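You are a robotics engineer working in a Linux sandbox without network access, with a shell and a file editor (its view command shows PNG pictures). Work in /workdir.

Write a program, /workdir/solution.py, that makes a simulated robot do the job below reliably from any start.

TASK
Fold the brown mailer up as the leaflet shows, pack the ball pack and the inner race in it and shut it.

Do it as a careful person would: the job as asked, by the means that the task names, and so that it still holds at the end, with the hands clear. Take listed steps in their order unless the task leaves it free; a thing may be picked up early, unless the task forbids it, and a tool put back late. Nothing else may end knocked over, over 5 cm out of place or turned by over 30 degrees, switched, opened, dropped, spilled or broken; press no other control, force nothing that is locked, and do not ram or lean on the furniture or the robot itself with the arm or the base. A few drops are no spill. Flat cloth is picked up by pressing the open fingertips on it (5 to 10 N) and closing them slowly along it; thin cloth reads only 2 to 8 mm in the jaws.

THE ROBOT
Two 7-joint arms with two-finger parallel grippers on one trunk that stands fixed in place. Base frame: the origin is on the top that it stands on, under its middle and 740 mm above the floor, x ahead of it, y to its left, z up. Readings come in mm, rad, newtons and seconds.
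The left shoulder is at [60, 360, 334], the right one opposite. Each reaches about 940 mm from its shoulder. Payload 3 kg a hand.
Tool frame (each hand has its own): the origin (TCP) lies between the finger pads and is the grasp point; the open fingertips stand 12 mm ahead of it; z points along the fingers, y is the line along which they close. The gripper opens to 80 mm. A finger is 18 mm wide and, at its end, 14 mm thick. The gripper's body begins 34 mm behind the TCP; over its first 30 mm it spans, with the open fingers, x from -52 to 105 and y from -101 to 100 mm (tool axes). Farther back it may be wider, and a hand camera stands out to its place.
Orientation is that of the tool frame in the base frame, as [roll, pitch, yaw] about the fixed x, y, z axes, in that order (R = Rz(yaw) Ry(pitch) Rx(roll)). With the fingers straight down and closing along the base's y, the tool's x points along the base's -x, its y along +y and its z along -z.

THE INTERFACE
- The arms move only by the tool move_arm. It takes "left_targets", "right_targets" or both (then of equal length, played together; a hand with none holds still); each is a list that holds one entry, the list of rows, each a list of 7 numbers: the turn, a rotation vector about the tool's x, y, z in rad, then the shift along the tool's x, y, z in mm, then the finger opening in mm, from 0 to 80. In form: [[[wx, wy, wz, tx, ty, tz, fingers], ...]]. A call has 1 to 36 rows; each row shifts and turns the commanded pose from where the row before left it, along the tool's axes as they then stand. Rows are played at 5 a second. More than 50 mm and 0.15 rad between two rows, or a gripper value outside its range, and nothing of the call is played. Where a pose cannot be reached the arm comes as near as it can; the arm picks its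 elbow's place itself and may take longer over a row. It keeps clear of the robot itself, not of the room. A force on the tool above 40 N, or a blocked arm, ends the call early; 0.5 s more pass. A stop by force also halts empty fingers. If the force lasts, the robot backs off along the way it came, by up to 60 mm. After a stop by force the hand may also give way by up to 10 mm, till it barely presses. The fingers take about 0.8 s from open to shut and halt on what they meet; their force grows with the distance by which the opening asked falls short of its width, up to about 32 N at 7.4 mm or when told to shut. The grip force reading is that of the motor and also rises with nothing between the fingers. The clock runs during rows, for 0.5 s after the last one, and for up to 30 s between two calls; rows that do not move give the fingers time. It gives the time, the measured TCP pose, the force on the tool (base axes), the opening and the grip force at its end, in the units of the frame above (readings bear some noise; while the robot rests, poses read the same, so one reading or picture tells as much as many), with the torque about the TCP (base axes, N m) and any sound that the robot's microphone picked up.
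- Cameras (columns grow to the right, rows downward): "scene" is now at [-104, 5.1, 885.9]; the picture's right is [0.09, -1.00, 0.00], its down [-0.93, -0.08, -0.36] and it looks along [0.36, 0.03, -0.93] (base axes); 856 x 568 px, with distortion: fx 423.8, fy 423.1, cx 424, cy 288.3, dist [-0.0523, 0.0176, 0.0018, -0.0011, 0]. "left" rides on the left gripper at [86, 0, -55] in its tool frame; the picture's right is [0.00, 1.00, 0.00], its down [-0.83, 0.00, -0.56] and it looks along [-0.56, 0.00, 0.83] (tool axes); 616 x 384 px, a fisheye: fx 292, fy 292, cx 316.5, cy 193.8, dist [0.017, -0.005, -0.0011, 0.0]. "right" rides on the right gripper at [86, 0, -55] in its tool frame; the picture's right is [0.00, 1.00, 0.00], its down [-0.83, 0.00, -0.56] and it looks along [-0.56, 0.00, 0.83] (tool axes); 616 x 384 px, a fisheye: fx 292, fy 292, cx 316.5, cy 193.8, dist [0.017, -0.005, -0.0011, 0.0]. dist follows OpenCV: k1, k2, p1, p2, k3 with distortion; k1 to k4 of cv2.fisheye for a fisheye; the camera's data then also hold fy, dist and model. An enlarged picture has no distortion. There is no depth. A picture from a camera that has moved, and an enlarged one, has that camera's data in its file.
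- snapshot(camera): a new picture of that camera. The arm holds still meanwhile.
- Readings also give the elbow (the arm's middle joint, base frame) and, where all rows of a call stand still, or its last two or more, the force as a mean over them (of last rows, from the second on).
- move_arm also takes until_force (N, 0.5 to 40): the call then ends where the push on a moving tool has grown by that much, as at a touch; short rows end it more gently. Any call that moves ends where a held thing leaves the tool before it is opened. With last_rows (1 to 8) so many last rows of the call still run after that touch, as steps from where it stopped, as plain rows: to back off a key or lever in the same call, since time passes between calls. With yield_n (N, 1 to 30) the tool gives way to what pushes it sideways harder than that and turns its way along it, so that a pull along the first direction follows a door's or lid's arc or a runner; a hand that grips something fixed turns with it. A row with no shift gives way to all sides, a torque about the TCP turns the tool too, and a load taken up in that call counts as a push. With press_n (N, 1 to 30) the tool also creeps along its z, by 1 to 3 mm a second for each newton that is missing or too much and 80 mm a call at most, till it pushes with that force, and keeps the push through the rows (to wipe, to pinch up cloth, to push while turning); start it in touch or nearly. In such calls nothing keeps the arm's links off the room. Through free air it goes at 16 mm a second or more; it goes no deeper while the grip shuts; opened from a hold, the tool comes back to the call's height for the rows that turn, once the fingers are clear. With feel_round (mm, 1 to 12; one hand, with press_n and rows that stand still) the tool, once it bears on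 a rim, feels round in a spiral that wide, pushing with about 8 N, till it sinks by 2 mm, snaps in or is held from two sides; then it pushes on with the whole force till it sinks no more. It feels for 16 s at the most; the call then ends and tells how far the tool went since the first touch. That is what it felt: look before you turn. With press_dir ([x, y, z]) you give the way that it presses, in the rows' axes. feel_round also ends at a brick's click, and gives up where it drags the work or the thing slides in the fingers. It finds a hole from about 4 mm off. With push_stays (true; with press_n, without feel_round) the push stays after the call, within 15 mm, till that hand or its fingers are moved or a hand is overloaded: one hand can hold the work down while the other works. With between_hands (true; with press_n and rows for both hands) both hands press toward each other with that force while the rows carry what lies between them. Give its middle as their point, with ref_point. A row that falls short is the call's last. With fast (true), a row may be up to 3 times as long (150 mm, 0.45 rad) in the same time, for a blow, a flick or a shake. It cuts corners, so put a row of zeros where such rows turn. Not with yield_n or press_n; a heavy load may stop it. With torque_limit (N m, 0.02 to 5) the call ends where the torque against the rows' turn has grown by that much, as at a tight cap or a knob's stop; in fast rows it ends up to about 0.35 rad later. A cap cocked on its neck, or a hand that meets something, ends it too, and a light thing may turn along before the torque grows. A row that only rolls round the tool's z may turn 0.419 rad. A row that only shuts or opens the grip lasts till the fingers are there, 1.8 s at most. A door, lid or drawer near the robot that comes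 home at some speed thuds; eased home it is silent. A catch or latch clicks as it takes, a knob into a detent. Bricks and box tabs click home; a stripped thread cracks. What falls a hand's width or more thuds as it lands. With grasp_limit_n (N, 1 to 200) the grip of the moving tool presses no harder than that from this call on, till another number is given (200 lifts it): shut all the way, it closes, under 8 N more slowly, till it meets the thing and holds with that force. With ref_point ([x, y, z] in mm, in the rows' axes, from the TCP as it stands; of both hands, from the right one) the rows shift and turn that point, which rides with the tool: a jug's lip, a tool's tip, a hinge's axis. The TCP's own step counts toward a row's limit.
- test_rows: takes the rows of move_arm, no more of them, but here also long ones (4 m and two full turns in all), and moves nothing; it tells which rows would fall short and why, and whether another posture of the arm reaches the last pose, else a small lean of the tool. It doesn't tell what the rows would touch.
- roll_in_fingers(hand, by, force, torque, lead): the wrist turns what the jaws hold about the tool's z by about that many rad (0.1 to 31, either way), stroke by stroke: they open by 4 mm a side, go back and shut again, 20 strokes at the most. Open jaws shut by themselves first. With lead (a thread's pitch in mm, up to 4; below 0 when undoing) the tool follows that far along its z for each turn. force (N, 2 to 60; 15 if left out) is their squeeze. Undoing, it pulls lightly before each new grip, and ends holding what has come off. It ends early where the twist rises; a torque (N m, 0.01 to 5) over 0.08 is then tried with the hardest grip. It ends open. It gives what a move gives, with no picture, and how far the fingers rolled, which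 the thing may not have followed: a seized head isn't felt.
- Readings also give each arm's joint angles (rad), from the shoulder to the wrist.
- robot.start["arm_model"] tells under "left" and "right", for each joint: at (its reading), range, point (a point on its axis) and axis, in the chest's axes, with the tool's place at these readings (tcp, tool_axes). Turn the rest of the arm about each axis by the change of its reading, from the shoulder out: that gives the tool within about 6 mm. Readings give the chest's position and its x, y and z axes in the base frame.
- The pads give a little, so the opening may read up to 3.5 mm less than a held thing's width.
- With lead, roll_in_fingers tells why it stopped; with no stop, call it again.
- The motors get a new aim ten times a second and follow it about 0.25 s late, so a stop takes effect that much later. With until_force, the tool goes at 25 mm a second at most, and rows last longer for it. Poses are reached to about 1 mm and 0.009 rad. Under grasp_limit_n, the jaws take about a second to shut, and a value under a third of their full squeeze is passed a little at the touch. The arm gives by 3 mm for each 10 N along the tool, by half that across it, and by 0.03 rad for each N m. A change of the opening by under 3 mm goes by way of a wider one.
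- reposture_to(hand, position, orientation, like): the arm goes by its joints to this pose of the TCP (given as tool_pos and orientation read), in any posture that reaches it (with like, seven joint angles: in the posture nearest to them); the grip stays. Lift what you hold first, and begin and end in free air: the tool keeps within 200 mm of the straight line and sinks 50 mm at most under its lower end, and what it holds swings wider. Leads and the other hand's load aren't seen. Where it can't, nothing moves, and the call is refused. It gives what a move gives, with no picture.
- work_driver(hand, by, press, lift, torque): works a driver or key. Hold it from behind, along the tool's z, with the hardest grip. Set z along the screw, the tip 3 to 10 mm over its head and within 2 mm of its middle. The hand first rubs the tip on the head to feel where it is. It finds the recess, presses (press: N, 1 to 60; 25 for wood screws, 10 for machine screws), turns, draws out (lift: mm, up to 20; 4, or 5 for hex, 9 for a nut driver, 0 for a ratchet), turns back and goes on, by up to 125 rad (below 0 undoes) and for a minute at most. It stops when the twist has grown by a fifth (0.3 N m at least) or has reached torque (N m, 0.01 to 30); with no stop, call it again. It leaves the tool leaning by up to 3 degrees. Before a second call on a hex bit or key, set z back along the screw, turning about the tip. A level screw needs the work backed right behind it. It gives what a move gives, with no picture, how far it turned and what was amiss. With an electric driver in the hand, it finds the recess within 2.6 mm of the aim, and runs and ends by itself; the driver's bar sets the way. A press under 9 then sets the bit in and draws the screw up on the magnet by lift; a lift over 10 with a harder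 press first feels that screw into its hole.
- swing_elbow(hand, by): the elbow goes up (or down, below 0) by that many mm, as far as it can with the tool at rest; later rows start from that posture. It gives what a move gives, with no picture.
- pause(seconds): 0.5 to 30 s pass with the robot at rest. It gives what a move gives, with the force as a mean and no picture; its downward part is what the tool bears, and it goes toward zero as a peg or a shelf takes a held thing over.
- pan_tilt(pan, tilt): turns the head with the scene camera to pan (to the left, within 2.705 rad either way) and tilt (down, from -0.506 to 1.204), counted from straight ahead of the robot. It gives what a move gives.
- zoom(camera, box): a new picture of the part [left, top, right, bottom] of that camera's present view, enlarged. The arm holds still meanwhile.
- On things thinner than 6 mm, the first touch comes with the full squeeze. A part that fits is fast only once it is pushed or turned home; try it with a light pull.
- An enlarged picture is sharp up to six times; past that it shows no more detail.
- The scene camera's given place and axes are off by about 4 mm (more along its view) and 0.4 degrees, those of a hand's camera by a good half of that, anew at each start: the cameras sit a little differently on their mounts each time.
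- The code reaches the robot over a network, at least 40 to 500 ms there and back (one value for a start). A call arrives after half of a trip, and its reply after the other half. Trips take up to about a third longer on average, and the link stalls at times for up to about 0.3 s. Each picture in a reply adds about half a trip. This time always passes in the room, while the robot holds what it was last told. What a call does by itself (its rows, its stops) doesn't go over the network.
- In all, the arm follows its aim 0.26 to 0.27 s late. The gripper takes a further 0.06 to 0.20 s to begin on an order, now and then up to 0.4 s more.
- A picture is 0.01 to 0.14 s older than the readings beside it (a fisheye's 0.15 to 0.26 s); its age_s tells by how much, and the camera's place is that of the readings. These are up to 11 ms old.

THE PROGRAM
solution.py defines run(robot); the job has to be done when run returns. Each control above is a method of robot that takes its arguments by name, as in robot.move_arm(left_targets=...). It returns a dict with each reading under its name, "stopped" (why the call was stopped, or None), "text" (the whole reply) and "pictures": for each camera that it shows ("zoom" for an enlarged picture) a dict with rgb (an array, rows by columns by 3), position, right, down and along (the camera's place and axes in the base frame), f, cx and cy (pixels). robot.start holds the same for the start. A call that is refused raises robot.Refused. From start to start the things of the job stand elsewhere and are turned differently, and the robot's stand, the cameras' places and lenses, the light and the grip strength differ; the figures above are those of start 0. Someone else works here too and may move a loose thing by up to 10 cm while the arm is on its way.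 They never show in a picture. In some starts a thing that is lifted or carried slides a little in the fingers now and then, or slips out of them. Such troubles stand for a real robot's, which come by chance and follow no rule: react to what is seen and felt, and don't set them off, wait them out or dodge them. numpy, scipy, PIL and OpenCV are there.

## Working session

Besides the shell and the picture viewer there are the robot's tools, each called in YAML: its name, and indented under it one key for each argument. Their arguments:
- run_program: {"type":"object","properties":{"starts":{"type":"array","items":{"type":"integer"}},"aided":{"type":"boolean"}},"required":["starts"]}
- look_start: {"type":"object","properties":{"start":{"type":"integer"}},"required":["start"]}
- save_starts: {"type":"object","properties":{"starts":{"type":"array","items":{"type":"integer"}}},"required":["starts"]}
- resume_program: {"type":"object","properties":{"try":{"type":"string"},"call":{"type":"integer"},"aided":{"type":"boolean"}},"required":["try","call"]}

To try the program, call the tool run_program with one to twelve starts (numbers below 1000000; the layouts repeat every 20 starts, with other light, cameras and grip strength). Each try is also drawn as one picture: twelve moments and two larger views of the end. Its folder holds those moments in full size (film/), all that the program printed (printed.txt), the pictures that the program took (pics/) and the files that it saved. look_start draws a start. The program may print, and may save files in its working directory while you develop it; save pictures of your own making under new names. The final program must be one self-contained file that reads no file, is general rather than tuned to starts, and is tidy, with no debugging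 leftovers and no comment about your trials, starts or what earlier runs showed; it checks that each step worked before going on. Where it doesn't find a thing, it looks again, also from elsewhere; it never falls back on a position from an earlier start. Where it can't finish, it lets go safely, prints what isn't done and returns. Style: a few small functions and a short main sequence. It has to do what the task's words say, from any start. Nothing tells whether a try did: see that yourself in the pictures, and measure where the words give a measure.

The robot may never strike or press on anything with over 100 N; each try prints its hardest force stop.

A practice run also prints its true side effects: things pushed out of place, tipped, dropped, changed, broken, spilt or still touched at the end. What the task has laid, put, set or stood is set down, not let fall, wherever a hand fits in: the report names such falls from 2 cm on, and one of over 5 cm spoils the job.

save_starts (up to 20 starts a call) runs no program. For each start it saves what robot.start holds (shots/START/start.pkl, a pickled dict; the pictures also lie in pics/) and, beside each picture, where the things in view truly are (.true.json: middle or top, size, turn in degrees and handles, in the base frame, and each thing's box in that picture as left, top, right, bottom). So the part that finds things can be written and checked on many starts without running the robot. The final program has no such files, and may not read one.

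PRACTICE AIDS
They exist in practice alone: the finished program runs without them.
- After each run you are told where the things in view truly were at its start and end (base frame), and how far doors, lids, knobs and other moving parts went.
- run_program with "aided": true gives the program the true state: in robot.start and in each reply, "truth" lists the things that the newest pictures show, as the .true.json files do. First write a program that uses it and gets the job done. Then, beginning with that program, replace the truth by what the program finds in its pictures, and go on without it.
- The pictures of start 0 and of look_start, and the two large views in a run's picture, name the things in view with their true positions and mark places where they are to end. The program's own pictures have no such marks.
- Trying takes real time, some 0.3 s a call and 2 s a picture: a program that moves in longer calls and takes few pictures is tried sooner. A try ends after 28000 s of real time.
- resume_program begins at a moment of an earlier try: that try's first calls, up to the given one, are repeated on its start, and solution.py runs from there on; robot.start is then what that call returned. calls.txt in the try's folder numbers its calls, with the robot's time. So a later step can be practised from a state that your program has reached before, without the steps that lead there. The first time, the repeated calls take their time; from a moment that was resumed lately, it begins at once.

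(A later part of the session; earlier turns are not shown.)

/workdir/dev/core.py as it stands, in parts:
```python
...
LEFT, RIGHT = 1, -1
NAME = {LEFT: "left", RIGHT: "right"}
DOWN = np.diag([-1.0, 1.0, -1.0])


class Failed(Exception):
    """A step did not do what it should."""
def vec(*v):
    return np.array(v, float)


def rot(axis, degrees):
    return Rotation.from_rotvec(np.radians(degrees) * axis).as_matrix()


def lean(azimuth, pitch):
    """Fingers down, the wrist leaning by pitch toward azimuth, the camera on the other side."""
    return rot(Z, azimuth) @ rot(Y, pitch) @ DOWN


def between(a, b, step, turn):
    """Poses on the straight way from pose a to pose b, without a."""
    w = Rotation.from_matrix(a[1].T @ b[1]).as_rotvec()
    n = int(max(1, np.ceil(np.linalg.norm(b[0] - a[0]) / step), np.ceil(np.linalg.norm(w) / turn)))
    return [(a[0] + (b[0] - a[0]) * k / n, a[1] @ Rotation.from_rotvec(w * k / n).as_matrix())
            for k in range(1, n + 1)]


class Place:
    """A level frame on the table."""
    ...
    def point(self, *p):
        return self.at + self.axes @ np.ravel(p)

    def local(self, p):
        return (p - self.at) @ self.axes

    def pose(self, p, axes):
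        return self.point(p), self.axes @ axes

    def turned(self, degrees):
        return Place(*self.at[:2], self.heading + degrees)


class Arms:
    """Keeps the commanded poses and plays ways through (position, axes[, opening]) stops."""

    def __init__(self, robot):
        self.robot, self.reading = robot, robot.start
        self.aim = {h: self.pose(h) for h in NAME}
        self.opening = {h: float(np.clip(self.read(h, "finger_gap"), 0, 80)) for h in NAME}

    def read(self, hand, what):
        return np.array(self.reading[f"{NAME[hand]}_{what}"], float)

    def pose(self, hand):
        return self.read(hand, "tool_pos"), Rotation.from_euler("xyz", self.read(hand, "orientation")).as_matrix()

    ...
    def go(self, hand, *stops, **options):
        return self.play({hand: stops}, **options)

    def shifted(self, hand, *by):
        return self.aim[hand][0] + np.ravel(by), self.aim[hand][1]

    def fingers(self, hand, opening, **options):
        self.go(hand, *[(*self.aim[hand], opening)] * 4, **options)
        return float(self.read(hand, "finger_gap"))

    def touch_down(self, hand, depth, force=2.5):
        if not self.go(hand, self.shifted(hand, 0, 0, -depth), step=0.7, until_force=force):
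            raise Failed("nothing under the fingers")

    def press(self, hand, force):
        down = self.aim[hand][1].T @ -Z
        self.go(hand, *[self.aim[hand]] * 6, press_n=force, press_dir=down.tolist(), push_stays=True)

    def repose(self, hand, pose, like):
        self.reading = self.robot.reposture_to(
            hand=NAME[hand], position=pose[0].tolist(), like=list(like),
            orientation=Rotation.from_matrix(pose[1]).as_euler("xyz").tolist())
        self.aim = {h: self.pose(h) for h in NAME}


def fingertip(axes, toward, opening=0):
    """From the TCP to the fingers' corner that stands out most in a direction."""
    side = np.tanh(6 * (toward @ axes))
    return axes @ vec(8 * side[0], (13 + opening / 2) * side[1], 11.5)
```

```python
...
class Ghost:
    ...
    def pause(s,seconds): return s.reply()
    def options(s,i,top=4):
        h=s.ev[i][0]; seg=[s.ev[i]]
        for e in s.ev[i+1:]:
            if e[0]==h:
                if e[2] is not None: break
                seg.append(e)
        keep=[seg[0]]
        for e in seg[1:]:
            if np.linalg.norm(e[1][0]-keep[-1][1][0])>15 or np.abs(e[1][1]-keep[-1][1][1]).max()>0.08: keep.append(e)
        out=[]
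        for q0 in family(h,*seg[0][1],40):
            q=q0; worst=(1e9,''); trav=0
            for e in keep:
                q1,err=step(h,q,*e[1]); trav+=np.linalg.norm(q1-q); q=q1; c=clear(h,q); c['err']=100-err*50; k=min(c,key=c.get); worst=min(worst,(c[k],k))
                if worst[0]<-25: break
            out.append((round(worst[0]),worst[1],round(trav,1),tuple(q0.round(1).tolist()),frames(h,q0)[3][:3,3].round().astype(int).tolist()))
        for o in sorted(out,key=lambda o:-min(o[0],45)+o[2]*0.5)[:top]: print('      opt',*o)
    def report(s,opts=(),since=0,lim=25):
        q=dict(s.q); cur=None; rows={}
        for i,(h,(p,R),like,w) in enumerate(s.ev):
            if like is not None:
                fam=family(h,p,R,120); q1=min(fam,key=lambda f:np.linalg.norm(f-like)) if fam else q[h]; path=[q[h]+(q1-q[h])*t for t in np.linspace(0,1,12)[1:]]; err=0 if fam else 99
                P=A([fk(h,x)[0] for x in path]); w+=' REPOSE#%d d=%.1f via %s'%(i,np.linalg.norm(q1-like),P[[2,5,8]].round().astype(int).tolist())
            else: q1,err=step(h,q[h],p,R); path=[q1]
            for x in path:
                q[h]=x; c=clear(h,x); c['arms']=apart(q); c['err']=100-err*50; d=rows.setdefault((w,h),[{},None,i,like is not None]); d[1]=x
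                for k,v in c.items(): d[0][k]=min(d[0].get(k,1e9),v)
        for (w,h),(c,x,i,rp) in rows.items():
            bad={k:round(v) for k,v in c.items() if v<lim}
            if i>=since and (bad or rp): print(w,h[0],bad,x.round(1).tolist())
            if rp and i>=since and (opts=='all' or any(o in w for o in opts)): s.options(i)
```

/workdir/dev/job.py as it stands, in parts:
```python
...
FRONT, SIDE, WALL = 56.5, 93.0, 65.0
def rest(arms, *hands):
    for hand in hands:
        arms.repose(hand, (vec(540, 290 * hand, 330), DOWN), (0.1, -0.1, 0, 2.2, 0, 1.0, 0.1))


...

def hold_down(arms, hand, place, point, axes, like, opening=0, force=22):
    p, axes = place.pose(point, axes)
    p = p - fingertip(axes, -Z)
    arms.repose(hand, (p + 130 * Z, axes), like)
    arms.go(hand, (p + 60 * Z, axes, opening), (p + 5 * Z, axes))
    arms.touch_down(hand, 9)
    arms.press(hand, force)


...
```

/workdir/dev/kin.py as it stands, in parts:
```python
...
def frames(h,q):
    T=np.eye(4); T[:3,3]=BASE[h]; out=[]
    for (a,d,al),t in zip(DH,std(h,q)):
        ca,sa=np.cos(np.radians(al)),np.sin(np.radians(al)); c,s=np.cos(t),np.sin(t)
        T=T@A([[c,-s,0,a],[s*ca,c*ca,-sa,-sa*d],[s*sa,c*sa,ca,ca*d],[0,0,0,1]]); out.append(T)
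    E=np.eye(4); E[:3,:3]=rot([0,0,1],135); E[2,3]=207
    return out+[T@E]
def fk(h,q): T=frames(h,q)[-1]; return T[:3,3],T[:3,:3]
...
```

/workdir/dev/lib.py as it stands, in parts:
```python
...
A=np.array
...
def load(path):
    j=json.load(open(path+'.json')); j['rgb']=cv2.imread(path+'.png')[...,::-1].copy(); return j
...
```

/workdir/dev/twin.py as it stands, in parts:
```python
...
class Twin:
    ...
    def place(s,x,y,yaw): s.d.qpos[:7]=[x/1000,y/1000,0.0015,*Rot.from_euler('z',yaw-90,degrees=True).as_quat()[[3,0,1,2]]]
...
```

```bash
cd /workdir/dev; python3 - <<'EOF'
s=open('job.py').read()
a=s.index('def hold_down')
s=s[:a]+'''def hold_down(arms, hand, place, point, axes, like, force=22):
    p, axes = place.pose(point, axes)
    p = p - fingertip(axes, -Z)
    arms.repose(hand, (p + 110 * Z, axes), like)
    arms.go(hand, (p + 90 * Z, axes, 0), (p + 5 * Z, axes))
    arms.touch_down(hand, 9)
    arms.press(hand, force)


def raise_front_wall(arms, blank):
    hand = LEFT if blank.at[1] > 0 else RIGHT

    def behind(angle, radius=54):
        axes = lean(33 * hand, np.interp(angle, [30, 90, 150], [85, 60, 25]))
        swing = blank.axes @ rot(Y, -angle)
        spot = blank.point(FRONT, 66 * hand, 1.5) + swing @ vec(radius, 0, -1.5)
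        return spot - fingertip(axes, swing @ vec(-0.2, 0, 1)), axes

    hold_down(arms, -hand, blank, (-8, -65 * hand, 3), lean(0, -12), (0.8,0,0,2.6,0,0.3,0.8))
    p, axes = behind(0)
    arms.go(hand, (p + vec(70, 45 * hand, 150), axes, 0), (p + vec(45, 30 * hand, -10), axes), (p - 8 * Z, axes))
    arms.go(hand, *map(behind, np.arange(0, 141, 5)))
    arms.go(hand, *map(behind, np.arange(132, 60, -12)), (behind(66)[0] + vec(40, 30 * hand, 90), behind(66)[1]))
    arms.go(-hand, arms.shifted(-hand, 0, 0, 110))
    rest(arms, hand, -hand)


def wall_grip(box, hand, angle, rise=0):
    """The pose that holds the front wall by its top, at that angle from flat. The box's x points to its lid."""
    swing = rot(Y, angle - 90)
    return box.pose(vec(-FRONT, 42 * hand, 1.5 + rise) + swing @ vec(0, 0, 49), swing @ lean(-90 * hand, -10))


def grip_front_wall(arms, hand, box, like):
    p, axes = wall_grip(box, hand, 90)
    out = box.axes @ vec(-12, 0, 0)
    arms.repose(hand, (p + out + 80 * Z, axes), like)
    arms.go(hand, (p + out + 60 * Z, axes, 50), (p + out, axes))
    if not 0.5 < arms.fingers(hand, 0) < 6:
        raise Failed("the front wall is not in the fingers")
    return Place(*(box.at + out)[:2], box.heading)


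def let_go(arms, hand):
    p, axes = arms.aim[hand]
    arms.go(hand, (p, axes, 25), (p, axes, 50), (p, axes), (p, axes), (p + 80 * Z, axes))


def slide(arms, hand, box, *goals):
    """Slides the box, which the hand grips, through the given places."""
    p, axes = arms.aim[hand]
    grip, way, last = (box.local(p), box.axes.T @ axes), [], box
    for goal in goals:
        turn = (goal.heading - last.heading + 180) % 360 - 180
        count = 1 + int(max(abs(turn) / 5, np.linalg.norm(goal.at - last.at) / 15))
        for k in np.arange(1, count + 1) / count:
            way.append(Place(*(last.at + k * (goal.at - last.at))[:2], last.heading + k * turn).pose(*grip))
        last = goal
    arms.go(hand, *way)
    return last


def turn_round(arms, eyes, blank):
    box = grip_front_wall(arms, RIGHT, blank.turned(180), (0.8,0,0,2.6,0,0.3,-0.8))
    x = eyes.edge - 105
    box = slide(arms, RIGHT, box, Place(x + 25, 0, 170), Place(x + 25, 0, 90), Place(x, 60, 0))
    let_go(arms, RIGHT)
    return box


def raise_back_wall(arms, box):
    def behind(angle):
        azimuth, pitch, radius, y = (np.interp(angle, [85, 130], v) for v in ([70, 40], [85, 50], [135, 85], [120, 70]))
        swing, axes = rot(Y, -angle), lean(azimuth, pitch)
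        spot = vec(FRONT, y, 1.5) + swing @ vec(radius, 0, -1.5)
        return box.pose(spot - fingertip(axes, swing @ vec(0, -0.2, 1)), axes)

    hold_down(arms, RIGHT, box, (-10, -30, 3), DOWN, (0.8,0,0,2.6,0,0.3,0.8))
    p, axes = behind(0)
    arms.repose(LEFT, (p + vec(50, 50, 140), axes), (0,1,0,1.5,1.5,1.5,-1))
    arms.go(LEFT, (p + vec(30, 40, -25), axes, 0), (p - 25 * Z, axes))
    arms.go(LEFT, *map(behind, [*range(0, 86, 5), *range(80, 35, -10)]))
    arms.go(RIGHT, arms.shifted(RIGHT, 0, 0, 110))
    hold_down(arms, RIGHT, box, (0, -200, 3), rot(Y, 12) @ lean(90, 0), (0.8,0,0,2.6,0,0.3,-0.8))
    arms.go(LEFT, *map(behind, range(45, 146, 5)))
    arms.go(LEFT, *map(behind, range(140, 55, -10)))
    arms.go(LEFT, arms.shifted(LEFT, 60, 60, 20))
    arms.go(RIGHT, arms.shifted(RIGHT, 0, 0, 110))


def station(eyes, side):
    return Place(eyes.edge - 70, 0, -35 * side)


def fold_ear(arms, hand, box, end, slant):
    """end: 1 at the back wall, -1 at the front wall. slant: how far that wall stands out at the fingers' height."""
    axes = lean(90 * hand, 55)

    def at(inward, y, opening=0, z=19):
        """Puts the middle of the fingertips there; inward counts from the wall."""
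        return (*box.pose(vec(end * (FRONT + slant - inward), y * hand, z) - 12 * axes[:, 2], axes), opening)

    arms.go(hand, at(-36, 185, z=60), at(-36, 165), at(-30, 134))
    arms.go(hand, at(-12, 134), at(5, 130), at(18, 120), at(26, 105), at(24, 99), step=8)
    arms.go(hand, at(17, 99, 16), at(9, 99, 32), at(9, 99, 32), at(10, 76, 30), at(7, 76, 18), at(4, 76, 11), at(4, 76, 11), at(4, 76, 11), step=8)
    arms.go(hand, at(4, 76, 20), at(7, 76, 34), at(7, 110, 34), step=12)
    arms.go(hand, at(7, 185, z=60))


def fold_ears(arms, hand, box):
    arms.repose(hand, box.pose((0, 215 * hand, 130), lean(90 * hand, 55)), (0,1,0,1.5,1.5,1.5,-1))
    fold_ear(arms, hand, box, -1, 0)
    fold_ear(arms, hand, box, 1, 5)


def raise_side(arms, hand, box):
    def under(angle):
        axes, swing = lean(90 * hand, 60), rot(X, hand * angle)
        spot = vec(0, SIDE * hand, 1.5) + swing @ vec(0, 115 * hand, -1.5 - np.interp(angle, [0, 30], [14, 0]))
        return box.pose(spot - fingertip(axes, rot(X, hand * 60) @ Z), axes)

    p, axes = under(0)
    arms.repose(hand, box.pose((0, 265 * hand, 110), lean(90 * hand, 60)), (0,1,0,1.5,1.5,1.5,-1))
    arms.go(hand, (p - 35 * axes[:, 2] + box.axes @ vec(0, 15 * hand, -20), axes, 0), (p - 6 * Z, axes))
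    arms.go(hand, *map(under, range(0, 101, 5)))
    arms.go(hand, *map(under, range(90, 35, -10)), box.pose((0, 265 * hand, 130), lean(90 * hand, 60)))


def roll_side(arms, hand, box):
    def at(y, z, opening=80):
        """Puts the middle of the inner fingertip there."""
        return (*box.pose((-6, (y + 7 + opening / 2) * hand, z + 12), DOWN), opening)

    arms.repose(hand, at(225, 150)[:2], (0.5,0.3,0,2.3,0,0.5,0.8))
    arms.go(hand, at(225, 130), at(215, 85), at(180, 88), at(150, 104), at(120, 113), at(100, 115), step=20)
    arms.go(hand, at(85, 113), at(70, 105), at(58, 92), at(52, 78), at(50, 64), at(52, 50, 70), at(56, 38, 50), at(60, 32, 36), step=7)
    arms.go(hand, at(66, 32, 23), at(72, 32, 16), at(76, 32, 11), step=3)
    arms.fingers(hand, 0)
    arms.go(hand, at(62, 32, 40), at(62, 32, 40), at(62, 130, 40))
'''
open('job.py','w').write(s)
EOF
cat > g1.py <<'EOF'
from drive import *
from ghost import Ghost
G=Ghost(); arms=Arms(G)
class E: edge=400
rest(arms,LEFT,RIGHT); b=Place(338,10,0)
raise_front_wall(arms,b); box=turn_round(arms,E,b); raise_back_wall(arms,box)
box=grip_front_wall(arms,RIGHT,box,(0.8,0,0,2.6,0,0.3,-0.8)); box=slide(arms,RIGHT,box,station(E,LEFT)); fold_ears(arms,LEFT,box); raise_side(arms,LEFT,box); roll_side(arms,LEFT,box); let_go(arms,RIGHT)
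G.report(opts=('hold_down','grip','raise_','fold','roll'),lim=15)
EOF
sed -i 's/def options(s,i,top=4)/def options(s,i,top=2)/; s/for q0 in family(h,\*seg\[0\]\[1\],40):/for q0 in family(h,*seg[0][1],60):\n            if abs(q0[0])>1.7: continue/' ghost.py; time python3 g1.py
```

```text
rest:8 REPOSE#0 d=0.2 via [[569, 239, 326], [559, 259, 328], [548, 278, 329]] l {} [0.2, -0.2, -0.0, 2.3, -0.0, 1.0, 0.2]
rest:8 REPOSE#1 d=0.2 via [[572, -211, 311], [561, -242, 319], [549, -271, 326]] r {} [0.2, -0.2, -0.0, 2.3, -0.0, 1.0, 0.2]
raise_fron:60/hold_down:45 REPOSE#2 d=1.1 via [[521, -223, 267], [476, -153, 208], [401, -88, 155]] r {} [0.2, 0.0, 0.6, 2.7, -0.6, 0.3, 1.4]
      opt 8 q3 3.5 (-0.7, -0.1, 1.6, 2.8, -0.2, 0.2, 1.1) [89, -274, 648]
      opt 7 q3 3.5 (-0.8, -0.1, 1.6, 2.8, -0.4, 0.2, 1.2) [100, -284, 649]
raise_fron:60/hold_down:46 r {'q7': -12} [0.4, 0.4, 0.3, 2.5, -1.5, 0.2, 2.1]
raise_fron:60/hold_down:47 r {'q7': -15} [0.4, 0.4, 0.3, 2.5, -1.5, 0.3, 2.1]
raise_fron:66/rest:8 REPOSE#74 d=0.2 via [[496, 156, 175], [517, 210, 224], [534, 261, 285]] l {} [0.2, -0.2, -0.0, 2.3, -0.0, 1.0, 0.2]
      opt 48 mast 0.0 (-1.2, -0.6, 1.2, 2.2, 0.6, 1.2, -0.3) [79, 175, 603]
      opt 52 leaflet 0.0 (-1.1, -0.5, 1.2, 2.3, 0.5, 1.2, -0.3) [76, 213, 625]
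raise_fron:66/rest:8 REPOSE#75 d=0.2 via [[429, -108, 172], [494, -176, 228], [530, -246, 288]] r {} [0.2, -0.2, -0.0, 2.3, -0.0, 1.0, 0.2]
      opt 48 mast 0.0 (-1.2, -0.6, 1.2, 2.2, 0.6, 1.2, -0.3) [79, -175, 603]
      opt 52 leaflet 0.0 (-1.1, -0.5, 1.2, 2.3, 0.5, 1.2, -0.3) [76, -213, 625]
turn_round:105/grip_front:78 REPOSE#76 d=2.9 via [[540, -198, 276], [513, -101, 220], [459, -7, 164]] r {'q7': 4} [0.5, 0.4, 0.4, 2.1, -0.4, 0.8, -3.6]
      opt 31 mast 5.0 (-0.1, 0.7, 1.1, 2.1, -0.8, 1.0, -3.3) [294, -315, 558]
      opt 30 mast 4.2 (0.0, 0.5, 0.9, 2.1, -0.7, 0.9, -3.4) [264, -290, 579]
turn_round:105/grip_front:79 r {'q7': 8} [0.5, 0.6, 0.4, 2.1, -0.5, 0.7, -3.5]
raise_back:119/hold_down:45 REPOSE#121 d=0.4 via [[249, 24, 129], [261, 28, 127], [275, 30, 125]] r {} [0.9, 0.1, 0.1, 2.6, -0.0, 0.5, 1.1]
      opt 45 mast 1.0 (1.3, 0.1, -0.2, 2.6, 0.1, 0.5, 1.0) [112, -254, 639]
      opt 60 q4 1.1 (0.7, 0.1, 0.3, 2.6, -0.1, 0.5, 1.1) [130, -265, 638]
raise_back:121 REPOSE#132 d=1.6 via [[520, 282, 249], [509, 261, 194], [518, 244, 155]] l {} [0.0, 0.7, -0.2, 2.0, 1.2, 1.8, 0.4]
      opt 13 table 4.5 (-0.1, 0.7, -0.0, 2.0, 1.1, 1.7, 0.4) [319, 398, 530]
      opt 13 wall 4.9 (0.4, 0.8, -0.6, 1.9, 1.3, 2.0, 0.3) [331, 302, 507]
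raise_back:122 l {'table': 15} [0.1, 1.0, -0.1, 1.9, 1.2, 1.7, 0.2]
raise_back:125/hold_down:45 REPOSE#166 d=0.6 via [[297, -20, 127], [299, -68, 128], [294, -113, 127]] r {'q4': 13} [0.7, -0.2, -0.0, 2.9, 0.2, 0.6, -1.1]
      opt 17 q4 3.5 (-0.5, -0.5, 1.3, 2.8, 0.9, 0.9, -1.5) [-26, -228, 620]
      opt 15 q4 2.6 (0.1, -0.2, 0.7, 2.9, 0.5, 0.7, -1.2) [49, -306, 656]
raise_back:125/hold_down:46 r {'q4': 14} [0.8, 0.3, 0.1, 2.8, 0.6, 0.3, -1.3]
raise_back:128 l {'wall': 13} [0.0, 0.6, -0.2, 2.1, 1.1, 1.8, 0.3]
raise_back:129 r {'q4': 13} [0.8, -0.2, -0.1, 2.9, 0.2, 0.6, -1.0]
grip_front:78 REPOSE#217 d=1.2 via [[277, -94, 126], [262, -51, 126], [242, -9, 127]] r {'q4': 15} [1.8, -0.0, -0.6, 2.8, 0.3, 0.2, -0.7]
      opt 27 q4 3.8 (-0.5, 0.4, 1.4, 2.7, -1.0, 0.4, 0.2) [225, -359, 616]
      opt 25 q4 3.7 (-0.5, 0.1, 1.6, 2.8, -0.0, 0.2, -0.4) [119, -299, 649]
grip_front:79 r {'mast': -8} [1.6, 0.3, -0.3, 2.6, 1.2, 0.1, -1.4]
slide:100 r {'mast': 1} [1.7, 0.4, -0.4, 2.6, 1.3, 0.1, -0.9]
fold_ears:152 REPOSE#229 d=1.9 via [[483, 223, 128], [471, 203, 127], [460, 186, 128]] l {} [0.3, 0.3, -0.2, 2.3, 0.9, 1.3, 0.4]
      opt 45 table 2.8 (1.0, 0.5, -0.9, 2.3, 1.1, 1.5, 0.3) [222, 236, 589]
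      opt 45 table 2.8 (0.4, 0.3, -0.3, 2.3, 0.9, 1.3, 0.4) [232, 307, 607]
raise_side:164 REPOSE#297 d=1.8 via [[487, 153, 77], [486, 177, 89], [484, 201, 101]] l {} [0.4, 0.5, -0.4, 2.2, 0.9, 1.5, 0.3]
      opt 54 table 1.9 (0.4, 0.5, -0.4, 2.2, 1.0, 1.5, 0.3) [274, 300, 573]
      opt 54 table 1.9 (-0.0, 0.5, 0.0, 2.2, 0.8, 1.4, 0.4) [275, 360, 580]
roll_side:175 REPOSE#334 d=1.9 via [[469, 248, 128], [474, 264, 143], [483, 252, 157]] l {} [1.4, -0.0, -1.1, 2.6, -0.0, 0.6, -0.3]
      opt 48 mast 3.7 (-1.2, -0.3, 1.6, 2.6, 0.5, 0.6, -0.6) [109, 253, 639]
      opt 48 q4 4.0 (-1.2, -0.2, 1.6, 2.6, 0.3, 0.6, -0.5) [118, 278, 645]
roll_side:177 l {'arms': 6} [1.5, 0.4, -0.6, 2.6, 0.8, 0.3, -0.4]
roll_side:178 l {'arms': 6} [1.5, 0.4, -0.6, 2.6, 0.8, 0.3, -0.4]
roll_side:180 l {'arms': 10} [1.9, 0.0, -1.2, 2.6, 0.0, 0.5, 0.1]
let_go:87 r {'mast': -2, 'arms': 9} [2.4, -0.1, -1.5, 2.8, -0.4, 0.2, 0.4]
real	0m8.883s
user	0m8.347s
sys	0m0.313s
```

```bash
cd /workdir/dev; python3 - <<'EOF'
s=open('ghost.py').read()
s=s.replace("c['err']=100-err*50; k=min","c['err']=100-err*50; c['in']=abs(frames(h,q)[3][1,3])-205; k=min")
s=s.replace("if rp and i>=since and (opts","if rp and i>=since and 'rest' not in w and (opts").replace("if i>=since and (bad or rp):","if i>=since and (bad or (rp and 'rest' not in w)):")
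open('ghost.py','w').write(s)
s=open('job.py').read()
s=s.replace("(-8, -65 * hand, 3), lean(0, -12), (0.8,0,0,2.6,0,0.3,0.8))","(-11, -62 * hand, 3), rot(X, 12 * hand) @ lean(0, -12), (0.3,0,0.5,2.7,0,0.2,0.8))")
s=s.replace("blank.turned(180), (0.8,0,0,2.6,0,0.3,-0.8))","blank.turned(180), (0,0.5,0.9,2.1,-0.7,0.9,-3.4))")
s=s.replace("DOWN, (0.8,0,0,2.6,0,0.3,0.8))","DOWN, (0.7,0.1,0.3,2.6,-0.1,0.5,1.1))")
s=s.replace("(0,1,0,1.5,1.5,1.5,-1)","(0.2,0.5,-0.1,2.2,1.0,1.5,0.4)").replace("(0.8,0,0,2.6,0,0.3,-0.8))","(0.4,-0.2,0.4,2.9,0.3,0.6,-1.1))").replace("(0.5,0.3,0,2.3,0,0.5,0.8)","(0,0,0.3,2.6,0,0.6,-0.3)")
open('job.py','w').write(s)
EOF
sed -i 's/(0.8,0,0,2.6,0,0.3,-0.8)/(0,0.1,1.1,2.8,-0.2,0.2,-0.3)/' g1.py; time python3 g1.py
```

```text
raise_fron:60/hold_down:45 REPOSE#2 d=0.9 via [[530, -225, 264], [488, -151, 204], [407, -80, 153]] r {} [0.4, 0.0, 0.4, 2.8, -0.6, 0.0, 1.4]
      opt 8 in 2.6 (1.4, 0.3, -0.7, 2.3, -2.6, -0.3, -2.9) [134, -221, 620]
      opt 7 in 2.1 (1.4, 0.3, -0.6, 2.3, -2.7, -0.3, -2.8) [137, -223, 620]
raise_fron:60/hold_down:46 r {'q7': -136} [0.6, 0.5, 0.1, 2.4, -2.2, 0.0, 2.9]
raise_fron:60/hold_down:47 r {'q7': -138} [0.6, 0.5, 0.1, 2.4, -2.3, 0.0, 2.9]
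raise_fron:63 l {'arms': 12} [0.6, 0.4, 0.0, 2.5, 0.8, 0.7, 0.5]
raise_fron:65 r {'q7': -129} [1.8, 0.4, -1.2, 2.5, -2.0, -0.4, 2.9]
raise_fron:66/rest:8 REPOSE#75 d=0.2 via [[487, -42, 172], [589, -153, 236], [581, -265, 291]] r {'q7': -92} [0.2, -0.2, -0.0, 2.3, -0.0, 1.0, 0.2]
turn_round:105/grip_front:78 REPOSE#76 d=0.1 via [[537, -207, 257], [508, -114, 189], [454, -15, 142]] r {} [0.0, 0.5, 0.9, 2.1, -0.7, 0.9, -3.4]
      opt 23 wall 6.0 (-0.2, 0.9, 1.2, 2.1, -1.0, 1.2, -3.2) [327, -343, 521]
      opt 18 in 5.0 (-0.1, 0.7, 1.1, 2.1, -0.8, 1.0, -3.3) [294, -315, 558]
raise_back:119/hold_down:45 REPOSE#121 d=0.1 via [[247, 25, 129], [259, 29, 127], [274, 30, 126]] r {} [0.7, 0.1, 0.4, 2.6, -0.1, 0.5, 1.1]
      opt 41 q7 1.8 (-0.1, 0.3, 1.1, 2.5, -0.5, 0.5, 1.4) [188, -300, 629]
      opt 34 in 1.8 (0.1, 0.2, 0.9, 2.6, -0.4, 0.5, 1.3) [168, -287, 634]
raise_back:121 REPOSE#132 d=0.5 via [[520, 282, 249], [509, 261, 194], [518, 244, 155]] l {} [0.0, 0.7, -0.2, 2.0, 1.2, 1.8, 0.4]
      opt 13 table 4.5 (-0.1, 0.7, -0.0, 2.0, 1.1, 1.7, 0.4) [319, 398, 530]
      opt 13 wall 4.9 (0.4, 0.8, -0.6, 1.9, 1.3, 2.0, 0.3) [331, 302, 507]
raise_back:122 l {'table': 15} [0.1, 1.0, -0.1, 1.9, 1.2, 1.7, 0.2]
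raise_back:125/hold_down:45 REPOSE#166 d=0.1 via [[294, -19, 127], [297, -67, 128], [292, -112, 127]] r {'q4': 14} [0.3, -0.2, 0.4, 2.9, 0.4, 0.6, -1.1]
      opt 15 q4 2.6 (0.1, -0.2, 0.7, 2.9, 0.5, 0.7, -1.2) [49, -306, 656]
      opt 14 q4 1.2 (0.4, -0.2, 0.3, 2.9, 0.4, 0.6, -1.1) [68, -327, 659]
raise_back:125/hold_down:46 r {'q4': 14} [0.3, 0.3, 0.4, 2.8, 0.2, 0.2, -1.0]
raise_back:128 l {'wall': 13} [0.0, 0.6, -0.2, 2.1, 1.1, 1.8, 0.3]
raise_back:129 r {'q4': 15} [0.2, -0.2, 0.5, 2.9, 0.4, 0.6, -1.2]
grip_front:78 REPOSE#217 d=0.7 via [[286, -120, 108], [273, -79, 98], [248, -23, 108]] r {} [-0.5, 0.2, 1.5, 2.8, -0.3, 0.2, -0.2]
      opt 27 q4 3.8 (-0.5, 0.4, 1.4, 2.7, -1.0, 0.4, 0.2) [225, -359, 616]
      opt 25 q4 4.1 (-0.5, 0.3, 1.5, 2.7, -0.7, 0.3, 0.0) [184, -333, 635]
fold_ears:152 REPOSE#229 d=0.4 via [[483, 223, 128], [471, 203, 127], [460, 186, 128]] l {} [0.3, 0.3, -0.2, 2.3, 0.9, 1.3, 0.4]
      opt 45 table 2.9 (-0.2, 0.3, 0.3, 2.3, 0.8, 1.2, 0.5) [239, 365, 607]
      opt 33 in 2.8 (0.4, 0.3, -0.3, 2.3, 0.9, 1.3, 0.4) [232, 307, 607]
raise_side:164 REPOSE#297 d=0.2 via [[487, 152, 79], [487, 176, 91], [484, 201, 102]] l {} [0.1, 0.5, -0.1, 2.2, 0.9, 1.4, 0.4]
      opt 54 table 1.9 (0.4, 0.5, -0.4, 2.2, 1.0, 1.5, 0.3) [274, 300, 573]
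      opt 54 table 1.9 (-0.0, 0.5, 0.0, 2.2, 0.8, 1.4, 0.4) [275, 360, 580]
roll_side:175 REPOSE#334 d=1.2 via [[467, 219, 134], [470, 224, 146], [479, 228, 159]] l {} [-0.9, -0.0, 1.2, 2.6, 0.0, 0.6, -0.3]
      opt 37 wall 4.1 (-1.3, 0.1, 1.6, 2.6, -0.2, 0.6, -0.2) [147, 371, 648]
      opt 31 wall 3.9 (-1.3, 0.2, 1.6, 2.6, -0.3, 0.6, -0.1) [155, 395, 645]
roll_side:177 l {'arms': 6} [-0.1, 0.4, 0.7, 2.6, -0.9, 0.4, 0.8]
roll_side:178 l {'arms': 6} [-0.1, 0.4, 0.7, 2.6, -0.9, 0.4, 0.7]
roll_side:180 l {'arms': 10} [-0.7, 0.0, 1.4, 2.6, -0.1, 0.5, 0.2]
let_go:87 r {'arms': 9} [0.6, -0.0, 0.4, 2.8, -0.1, 0.2, 0.2]
real	0m5.644s
user	0m5.777s
sys	0m0.076s
```

```bash
cd /workdir/dev; cat > g2.py <<'EOF'
from drive import *
from ghost import Ghost
for name,pt,ax in (('a',(-25,-62,3),lean(0,-5)),('b',(-11,-62,3),lean(180,5)),('c',(-25,-40,3),rot(X,-10)@lean(0,-5)),('d',(-11,-62,3),rot(X,-12)@lean(0,-12))):
  for b in (Place(330,0,10),Place(345,50,-10)):
    G=Ghost(); arms=Arms(G); hold_down(arms,RIGHT,b,pt,ax,(0,)*7); arms.go(RIGHT,arms.shifted(RIGHT,0,0,110)); print(name); G.options(0,2)
EOF
python3 g2.py
```

```text
a
      opt 29 q4 3.7 (-0.8, 0.3, 1.6, 2.7, -0.8, 0.5, 1.3) [184, -375, 636]
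      opt 27 q4 4.1 (-0.9, 0.1, 1.7, 2.8, -0.6, 0.4, 1.1) [148, -340, 648]
a
      opt 21 q7 2.0 (0.3, 0.1, 0.6, 2.6, -0.3, 0.4, 1.4) [136, -286, 643]
      opt 2 q7 2.2 (-0.1, 0.1, 1.0, 2.6, -0.5, 0.4, 1.5) [153, -298, 641]
b
      opt 33 q4 3.4 (-0.8, 0.3, 1.5, 2.7, -0.8, 0.5, -1.9) [183, -365, 637]
      opt 32 q4 3.7 (-0.8, 0.1, 1.5, 2.7, -0.5, 0.4, -2.1) [149, -331, 647]
b
      opt 59 q4 1.9 (-0.4, 0.4, 1.3, 2.6, -0.8, 0.6, -1.4) [215, -345, 621]
      opt 50 in 2.0 (0.1, 0.1, 0.8, 2.6, -0.4, 0.4, -1.7) [152, -294, 640]
c
      opt 46 q7 2.2 (-0.6, 0.3, 1.5, 2.6, -0.9, 0.7, 1.4) [201, -360, 629]
      opt 45 q4 2.5 (-0.3, 0.0, 1.2, 2.7, -0.4, 0.5, 1.1) [125, -299, 648]
c
      opt 30 in 1.3 (0.3, 0.2, 0.7, 2.5, -0.4, 0.7, 1.5) [160, -276, 633]
      opt 20 q7 1.4 (-0.0, 0.3, 1.0, 2.5, -0.6, 0.7, 1.6) [187, -293, 627]
d
      opt 29 q7 2.8 (-0.7, 0.2, 1.5, 2.7, -0.9, 0.6, 1.4) [155, -334, 645]
      opt 28 q7 2.5 (-0.7, 0.3, 1.5, 2.7, -1.0, 0.7, 1.5) [189, -364, 634]
d
      opt 13 q7 1.4 (0.3, 0.1, 0.6, 2.5, -0.6, 0.7, 1.6) [147, -279, 638]
      opt 0 q7 1.5 (-0.1, 0.2, 1.0, 2.5, -0.7, 0.8, 1.7) [176, -299, 633]
```

```bash
cd /workdir/dev; python3 -c "
import pickle,numpy as np
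for i in (0,7):
    d=pickle.load(open('/workdir/shots/%d/start.pkl'%i,'rb')); print(d['arm_model'] if i==0 else d['arm_model']['right'],d['chest position'],d['chest axes'])
print(d.keys())
from kin import *
d=pickle.load(open('/workdir/shots/0/start.pkl','rb'))
print([F[:3,3].round() for F in frames('left',A(d['left_joint angles']))])
"
```

```text
{'left': {'at': [0.17645, -0.02217, 0.09163, 2.12284, 0.00227, 1.04091, 0.26686], 'range': [[-2.86234, 2.86234], [-1.72788, 1.72788], [-2.86234, 2.86234], [0.10472, 3.03687], [-2.86234, 2.86234], [-0.57596, 3.12414], [-3.64774, 2.07694]], 'point': [[60.0, 360.0, 0.0], [60.0, 360.0, 0.0], [53.1, 361.2, 316.0], [132.7, 339.4, 317.8], [492.4, 240.8, 194.8], [492.4, 240.8, 194.8], [577.3, 217.6, 87.8]], 'axis': [[0.0, 0.0, -1.0], [0.1756, 0.9845, 0.0], [0.0218, -0.0039, -0.9998], [0.2648, 0.9643, 0.002], [-0.8323, 0.2275, 0.5055], [0.2637, 0.9646, 0.0001], [0.0, -0.0001, 1.0]], 'slides': [False, False, False, False, False, False, False], 'tcp': [577.3, 217.6, -12.2], 'tool_axes': [[-1.0, 0.0, 0.0], [0.0, 1.0, 0.0001], [0.0, 0.0001, -1.0]]}, 'right': {'at': [0.25168, 0.03822, 0.0857, 2.10399, -0.00384, 0.99938, 0.33912], 'range': [[-2.86234, 2.86234], [-1.72788, 1.72788], [-2.86234, 2.86234], [0.10472, 3.03687], [-2.86234, 2.86234], [-0.57596, 3.12414], [-3.64774, 2.07694]], 'point': [[60.0, -360.0, 0.0], [60.0, -360.0, 0.0], [71.7, -357.0, 315.8], [149.5, -329.7, 312.7], [496.3, -207.7, 174.4], [496.3, -207.7, 174.4], [579.3, -178.4, 67.4]], 'axis': [[0.0, 0.0, 1.0], [-0.249, 0.9685, 0.0], [0.0371, 0.0095, 0.9993], [-0.3308, 0.9437, 0.0033], [0.7933, 0.2799, -0.5407], [-0.3328, 0.943, 0.0], [0.0001, 0.0, -1.0]], 'slides': [False, False, False, False, False, False, False], 'tcp': [579.3, -178.4, -32.6], 'tool_axes': [[-1.0, -0.0001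, -0.0001], [-0.0001, 1.0, 0.0], [0.0001, 0.0, -1.0]]}} [0.0, 0.1, 334.0] [[1.0, 0.0, 0.0], [0.0, 1.0, 0.0], [0.0, 0.0, 1.0]]
{'at': [0.08412, 0.00105, 0.04817, 2.08392, -0.00035, 1.05662, 0.13282], 'range': [[-2.86234, 2.86234], [-1.72788, 1.72788], [-2.86234, 2.86234], [0.10472, 3.03687], [-2.86234, 2.86234], [-0.57596, 3.12414], [-3.64774, 2.07694]], 'point': [[60.0, -360.0, 0.0], [60.0, -360.0, 0.0], [60.3, -360.0, 316.0], [142.1, -349.1, 315.9], [513.8, -299.6, 198.9], [513.8, -299.6, 198.9], [601.0, -288.0, 91.9]], 'axis': [[0.0, 0.0, 1.0], [-0.0841, 0.9965, 0.0], [0.0011, 0.0001, 1.0], [-0.1319, 0.9913, 0.0001], [0.8631, 0.1149, -0.4918], [-0.1321, 0.9912, -0.0003], [0.0001, -0.0003, -1.0]], 'slides': [False, False, False, False, False, False, False], 'tcp': [601.0, -288.1, -8.1], 'tool_axes': [[-1.0, 0.0004, -0.0001], [0.0004, 1.0, -0.0003], [0.0001, -0.0003, -1.0]]} [0.2, -0.1, 334.0] [[1.0, 0.0, 0.0], [0.0, 1.0, 0.0], [0.0, 0.0, 1.0]]
dict_keys(['stopped', 'text', 'time', 'left_tool_pos', 'left_orientation', 'left_force', 'left_wrist_torque', 'left_finger_gap', 'left_gripper_force', 'left_joint angles', 'left_elbow', 'right_tool_pos', 'right_orientation', 'right_force', 'right_wrist_torque', 'right_finger_gap', 'right_gripper_force', 'right_joint angles', 'right_elbow', 'chest position', 'chest axes', 'head pan, tilt', 'pictures', 'arm_model'])
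[array([ 60., 360., 334.]), array([ 60., 360., 334.]), array([ 53., 361., 650.]), array([132., 340., 652.]), array([492., 241., 529.]), array([492., 241., 529.]), array([577., 218., 530.]), array([578., 218., 323.])]
```

```bash
cd /workdir/dev; python3 - <<'EOF'
s=open('core.py').read()
s=s.replace('''class Arms:
''','''class Chain:
    """The links of one arm, worked out for many postures at once."""

    def __init__(self, start, hand):
        model, chest = start["arm_model"][NAME[hand]], np.array(start["chest position"])
        self.hand, self.at, self.axis = hand, np.array(model["at"]), np.array(model["axis"])
        self.point, self.tcp = model["point"] + chest, model["tcp"] + chest
        self.tool, (self.low, self.high) = np.array(model["tool_axes"]).T, np.array(model["range"]).T

    def place(self, q):
        turn, shift, points, axes = np.tile(np.eye(3), (len(q), 1, 1)), 0, [], []
        for j in range(7):
            points.append(turn @ self.point[j] + shift)
            axes.append(turn @ self.axis[j])
            turn = turn @ Rotation.from_rotvec(np.outer(q[:, j] - self.at[j], self.axis[j])).as_matrix()
            shift = points[-1] - turn @ self.point[j]
        return np.stack(points, 1), np.stack(axes, 1), turn @ self.tcp + shift, turn @ self.tool

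    def follow(self, q, pose, steps):
        """Goes to a pose with the least turning of the joints, as the arm itself does."""
        for _ in range(steps):
            points, axes, p, tool = self.place(q)
            miss = np.hstack([(pose[0] - p) / 300, Rotation.from_matrix(pose[1] @ tool.transpose(0, 2, 1)).as_rotvec()])
            jacobian = np.concatenate([np.cross(axes, p[:, None] - points) / 300, axes], 2)
            change = jacobian @ np.linalg.solve(jacobian.transpose(0, 2, 1) @ jacobian + 1e-4 * np.eye(6), miss[..., None])
            q = q + change[..., 0] / np.maximum(1, abs(change).max(1) / 0.4)
        return q, np.linalg.norm(miss, axis=1)

    def balls(self, q):
        """Middles and radii of balls that fill the arm, from the upper arm to the hand."""
        points, axes, p, tool = self.place(q)
        elbow, wrist, flange = points[:, 3], points[:, 4], points[:, 6]
        fore = axes[:, 4] * np.sign(((wrist - elbow) * axes[:, 4]).sum(1, keepdims=True))
        bulge = 70 * axes[:, 5] * np.sign(self.axis[5][1] * self.hand) * FOREARM * self.hand
        middles = [(points[:, 1] + points[:, 2]) / 2, points[:, 2], elbow, wrist - 300 * fore, wrist - 170 * fore + bulge,
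                   wrist + bulge, wrist, flange - 130 * tool[..., 2], flange - 30 * tool[..., 2]]
        middles += [p + tool @ v for v in ([0, 75, -62], [0, -75, -62], [0, 0, -55], [94, 0, -66])]
        return np.stack(middles, 1), vec(65, 65, 85, 62, 50, 48, 55, 50, 48, 28, 28, 40, 24)

    def room(self, q, others):
        """The least clearance, in mm, to the joints' stops, the cell, the mast and the other arm."""
        middles, radii = self.balls(q)
        x, y, z = np.moveaxis(middles, 2, 0)
        foot = np.hypot(np.hypot(x - self.point[0, 0], abs(y) - abs(self.point[0, 1])), np.maximum(z - 334, 0))
        gaps = [CELL - abs(y) - radii, np.hypot(x, y) - 55 - radii, np.maximum(x + 96, z - 400) - radii,
                (np.maximum(z, x - 412) - radii)[:, :9] + 10, (foot - 80 - radii)[:, 3:], y[:, 2:3] * self.hand - 190,
                150 * np.minimum(q - self.low, self.high - q) - 10,
                (np.linalg.norm(middles[:, :, None] - others[0], axis=3) - radii[:, None] - others[1]).min(2)]
        return np.hstack(gaps).min(1)

    def best_posture(self, now, poses, others):
        """The posture at the first pose that leaves most room on the way there and through the other poses."""
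        seeds = np.random.default_rng(0).uniform([-1.3, 0, -1.3, 1.8, -1.4, 0.3, -3.4], [1.6, 0.8, 1.6, 2.8, 1.4, 1.8, 1.9], (160, 7))
        first, miss = self.follow(np.vstack([now, seeds]), poses[0], 25)
        first = first[miss < 0.003]
        if not len(first):
            raise Failed("a pose is out of reach")
        room, start = np.full(len(first), 45.0), self.place(now[None])[2]
        for share in np.linspace(0.15, 1, 7):
            q = now + share * (first - now)
            astray = np.linalg.norm(self.place(q)[2] - start - share * (poses[0][0] - start), axis=1)
            room = np.minimum.reduce([room, self.room(q, others) + 40 * (1 - share), 110 - astray])
        q = first
        for a, b in zip(poses, poses[1:]):
            for pose in between(a, b, 40, 0.2):
                q, miss = self.follow(q, pose, 3)
                room = np.minimum.reduce([room, self.room(q, others), 45 - 3000 * np.maximum(miss - 0.003, 0)])
        return first[np.argmax(room - 2 * np.linalg.norm(first - now, axis=1) - 3 * abs(first[:, 2]))]


class Arms:
''')
s=s.replace('''        self.aim = {h: self.pose(h) for h in NAME}
        self.opening''','''        self.chain = {h: Chain(robot.start, h) for h in NAME}
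        self.aim = {h: self.pose(h) for h in NAME}
        self.opening''')
s=s.replace('''    def repose(self, hand, pose, like):
''','''    def prepare(self, hand, pose, *later):
        """Goes to a pose through free air, in a posture that suits the later ones."""
        others = self.chain[-hand].balls(self.read(-hand, "joint angles")[None])
        like = self.chain[hand].best_posture(self.read(hand, "joint angles"), [pose, *later], others)
''').replace("like=list(like)","like=like.tolist()")
s=s.replace('DOWN = np.diag([-1.0, 1.0, -1.0])\n','DOWN = np.diag([-1.0, 1.0, -1.0])\nCELL = 535\n')
s=s.replace(" * np.sign(self.axis[5][1] * self.hand) * FOREARM * self.hand","")
open('core.py','w').write(s)
EOF
python3 - <<'EOF'
import sys; sys.path.insert(0,'/workdir/dev')
from kin import *
import core, ghost
d=pickle.load(open('/workdir/shots/0/start.pkl','rb'))
for h,n in ((1,'left'),(-1,'right')):
    c=core.Chain(d,h); q=A([[0.5,0.3,-0.2,2.4,0.4,0.8,-1]]); P,ax,p,R=c.place(q); F=frames(n,q[0]); print(p,fk(n,q[0])[0],abs(R-fk(n,q[0])[1]).max(), ax[0,5], F[4][:3,1])
EOF
```

```text
[[462.3 211.9  78.7]] [462.3 211.8  78.7] 7.593819060286444e-05 [-0.1  1.  -0.1] [-0.1  1.  -0.1]
[[ 462.4 -211.8   78.7]] [ 462.3 -211.8   78.7] 0.00013754275143507133 [0.1 1.  0.1] [0.1 1.  0.1]
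```

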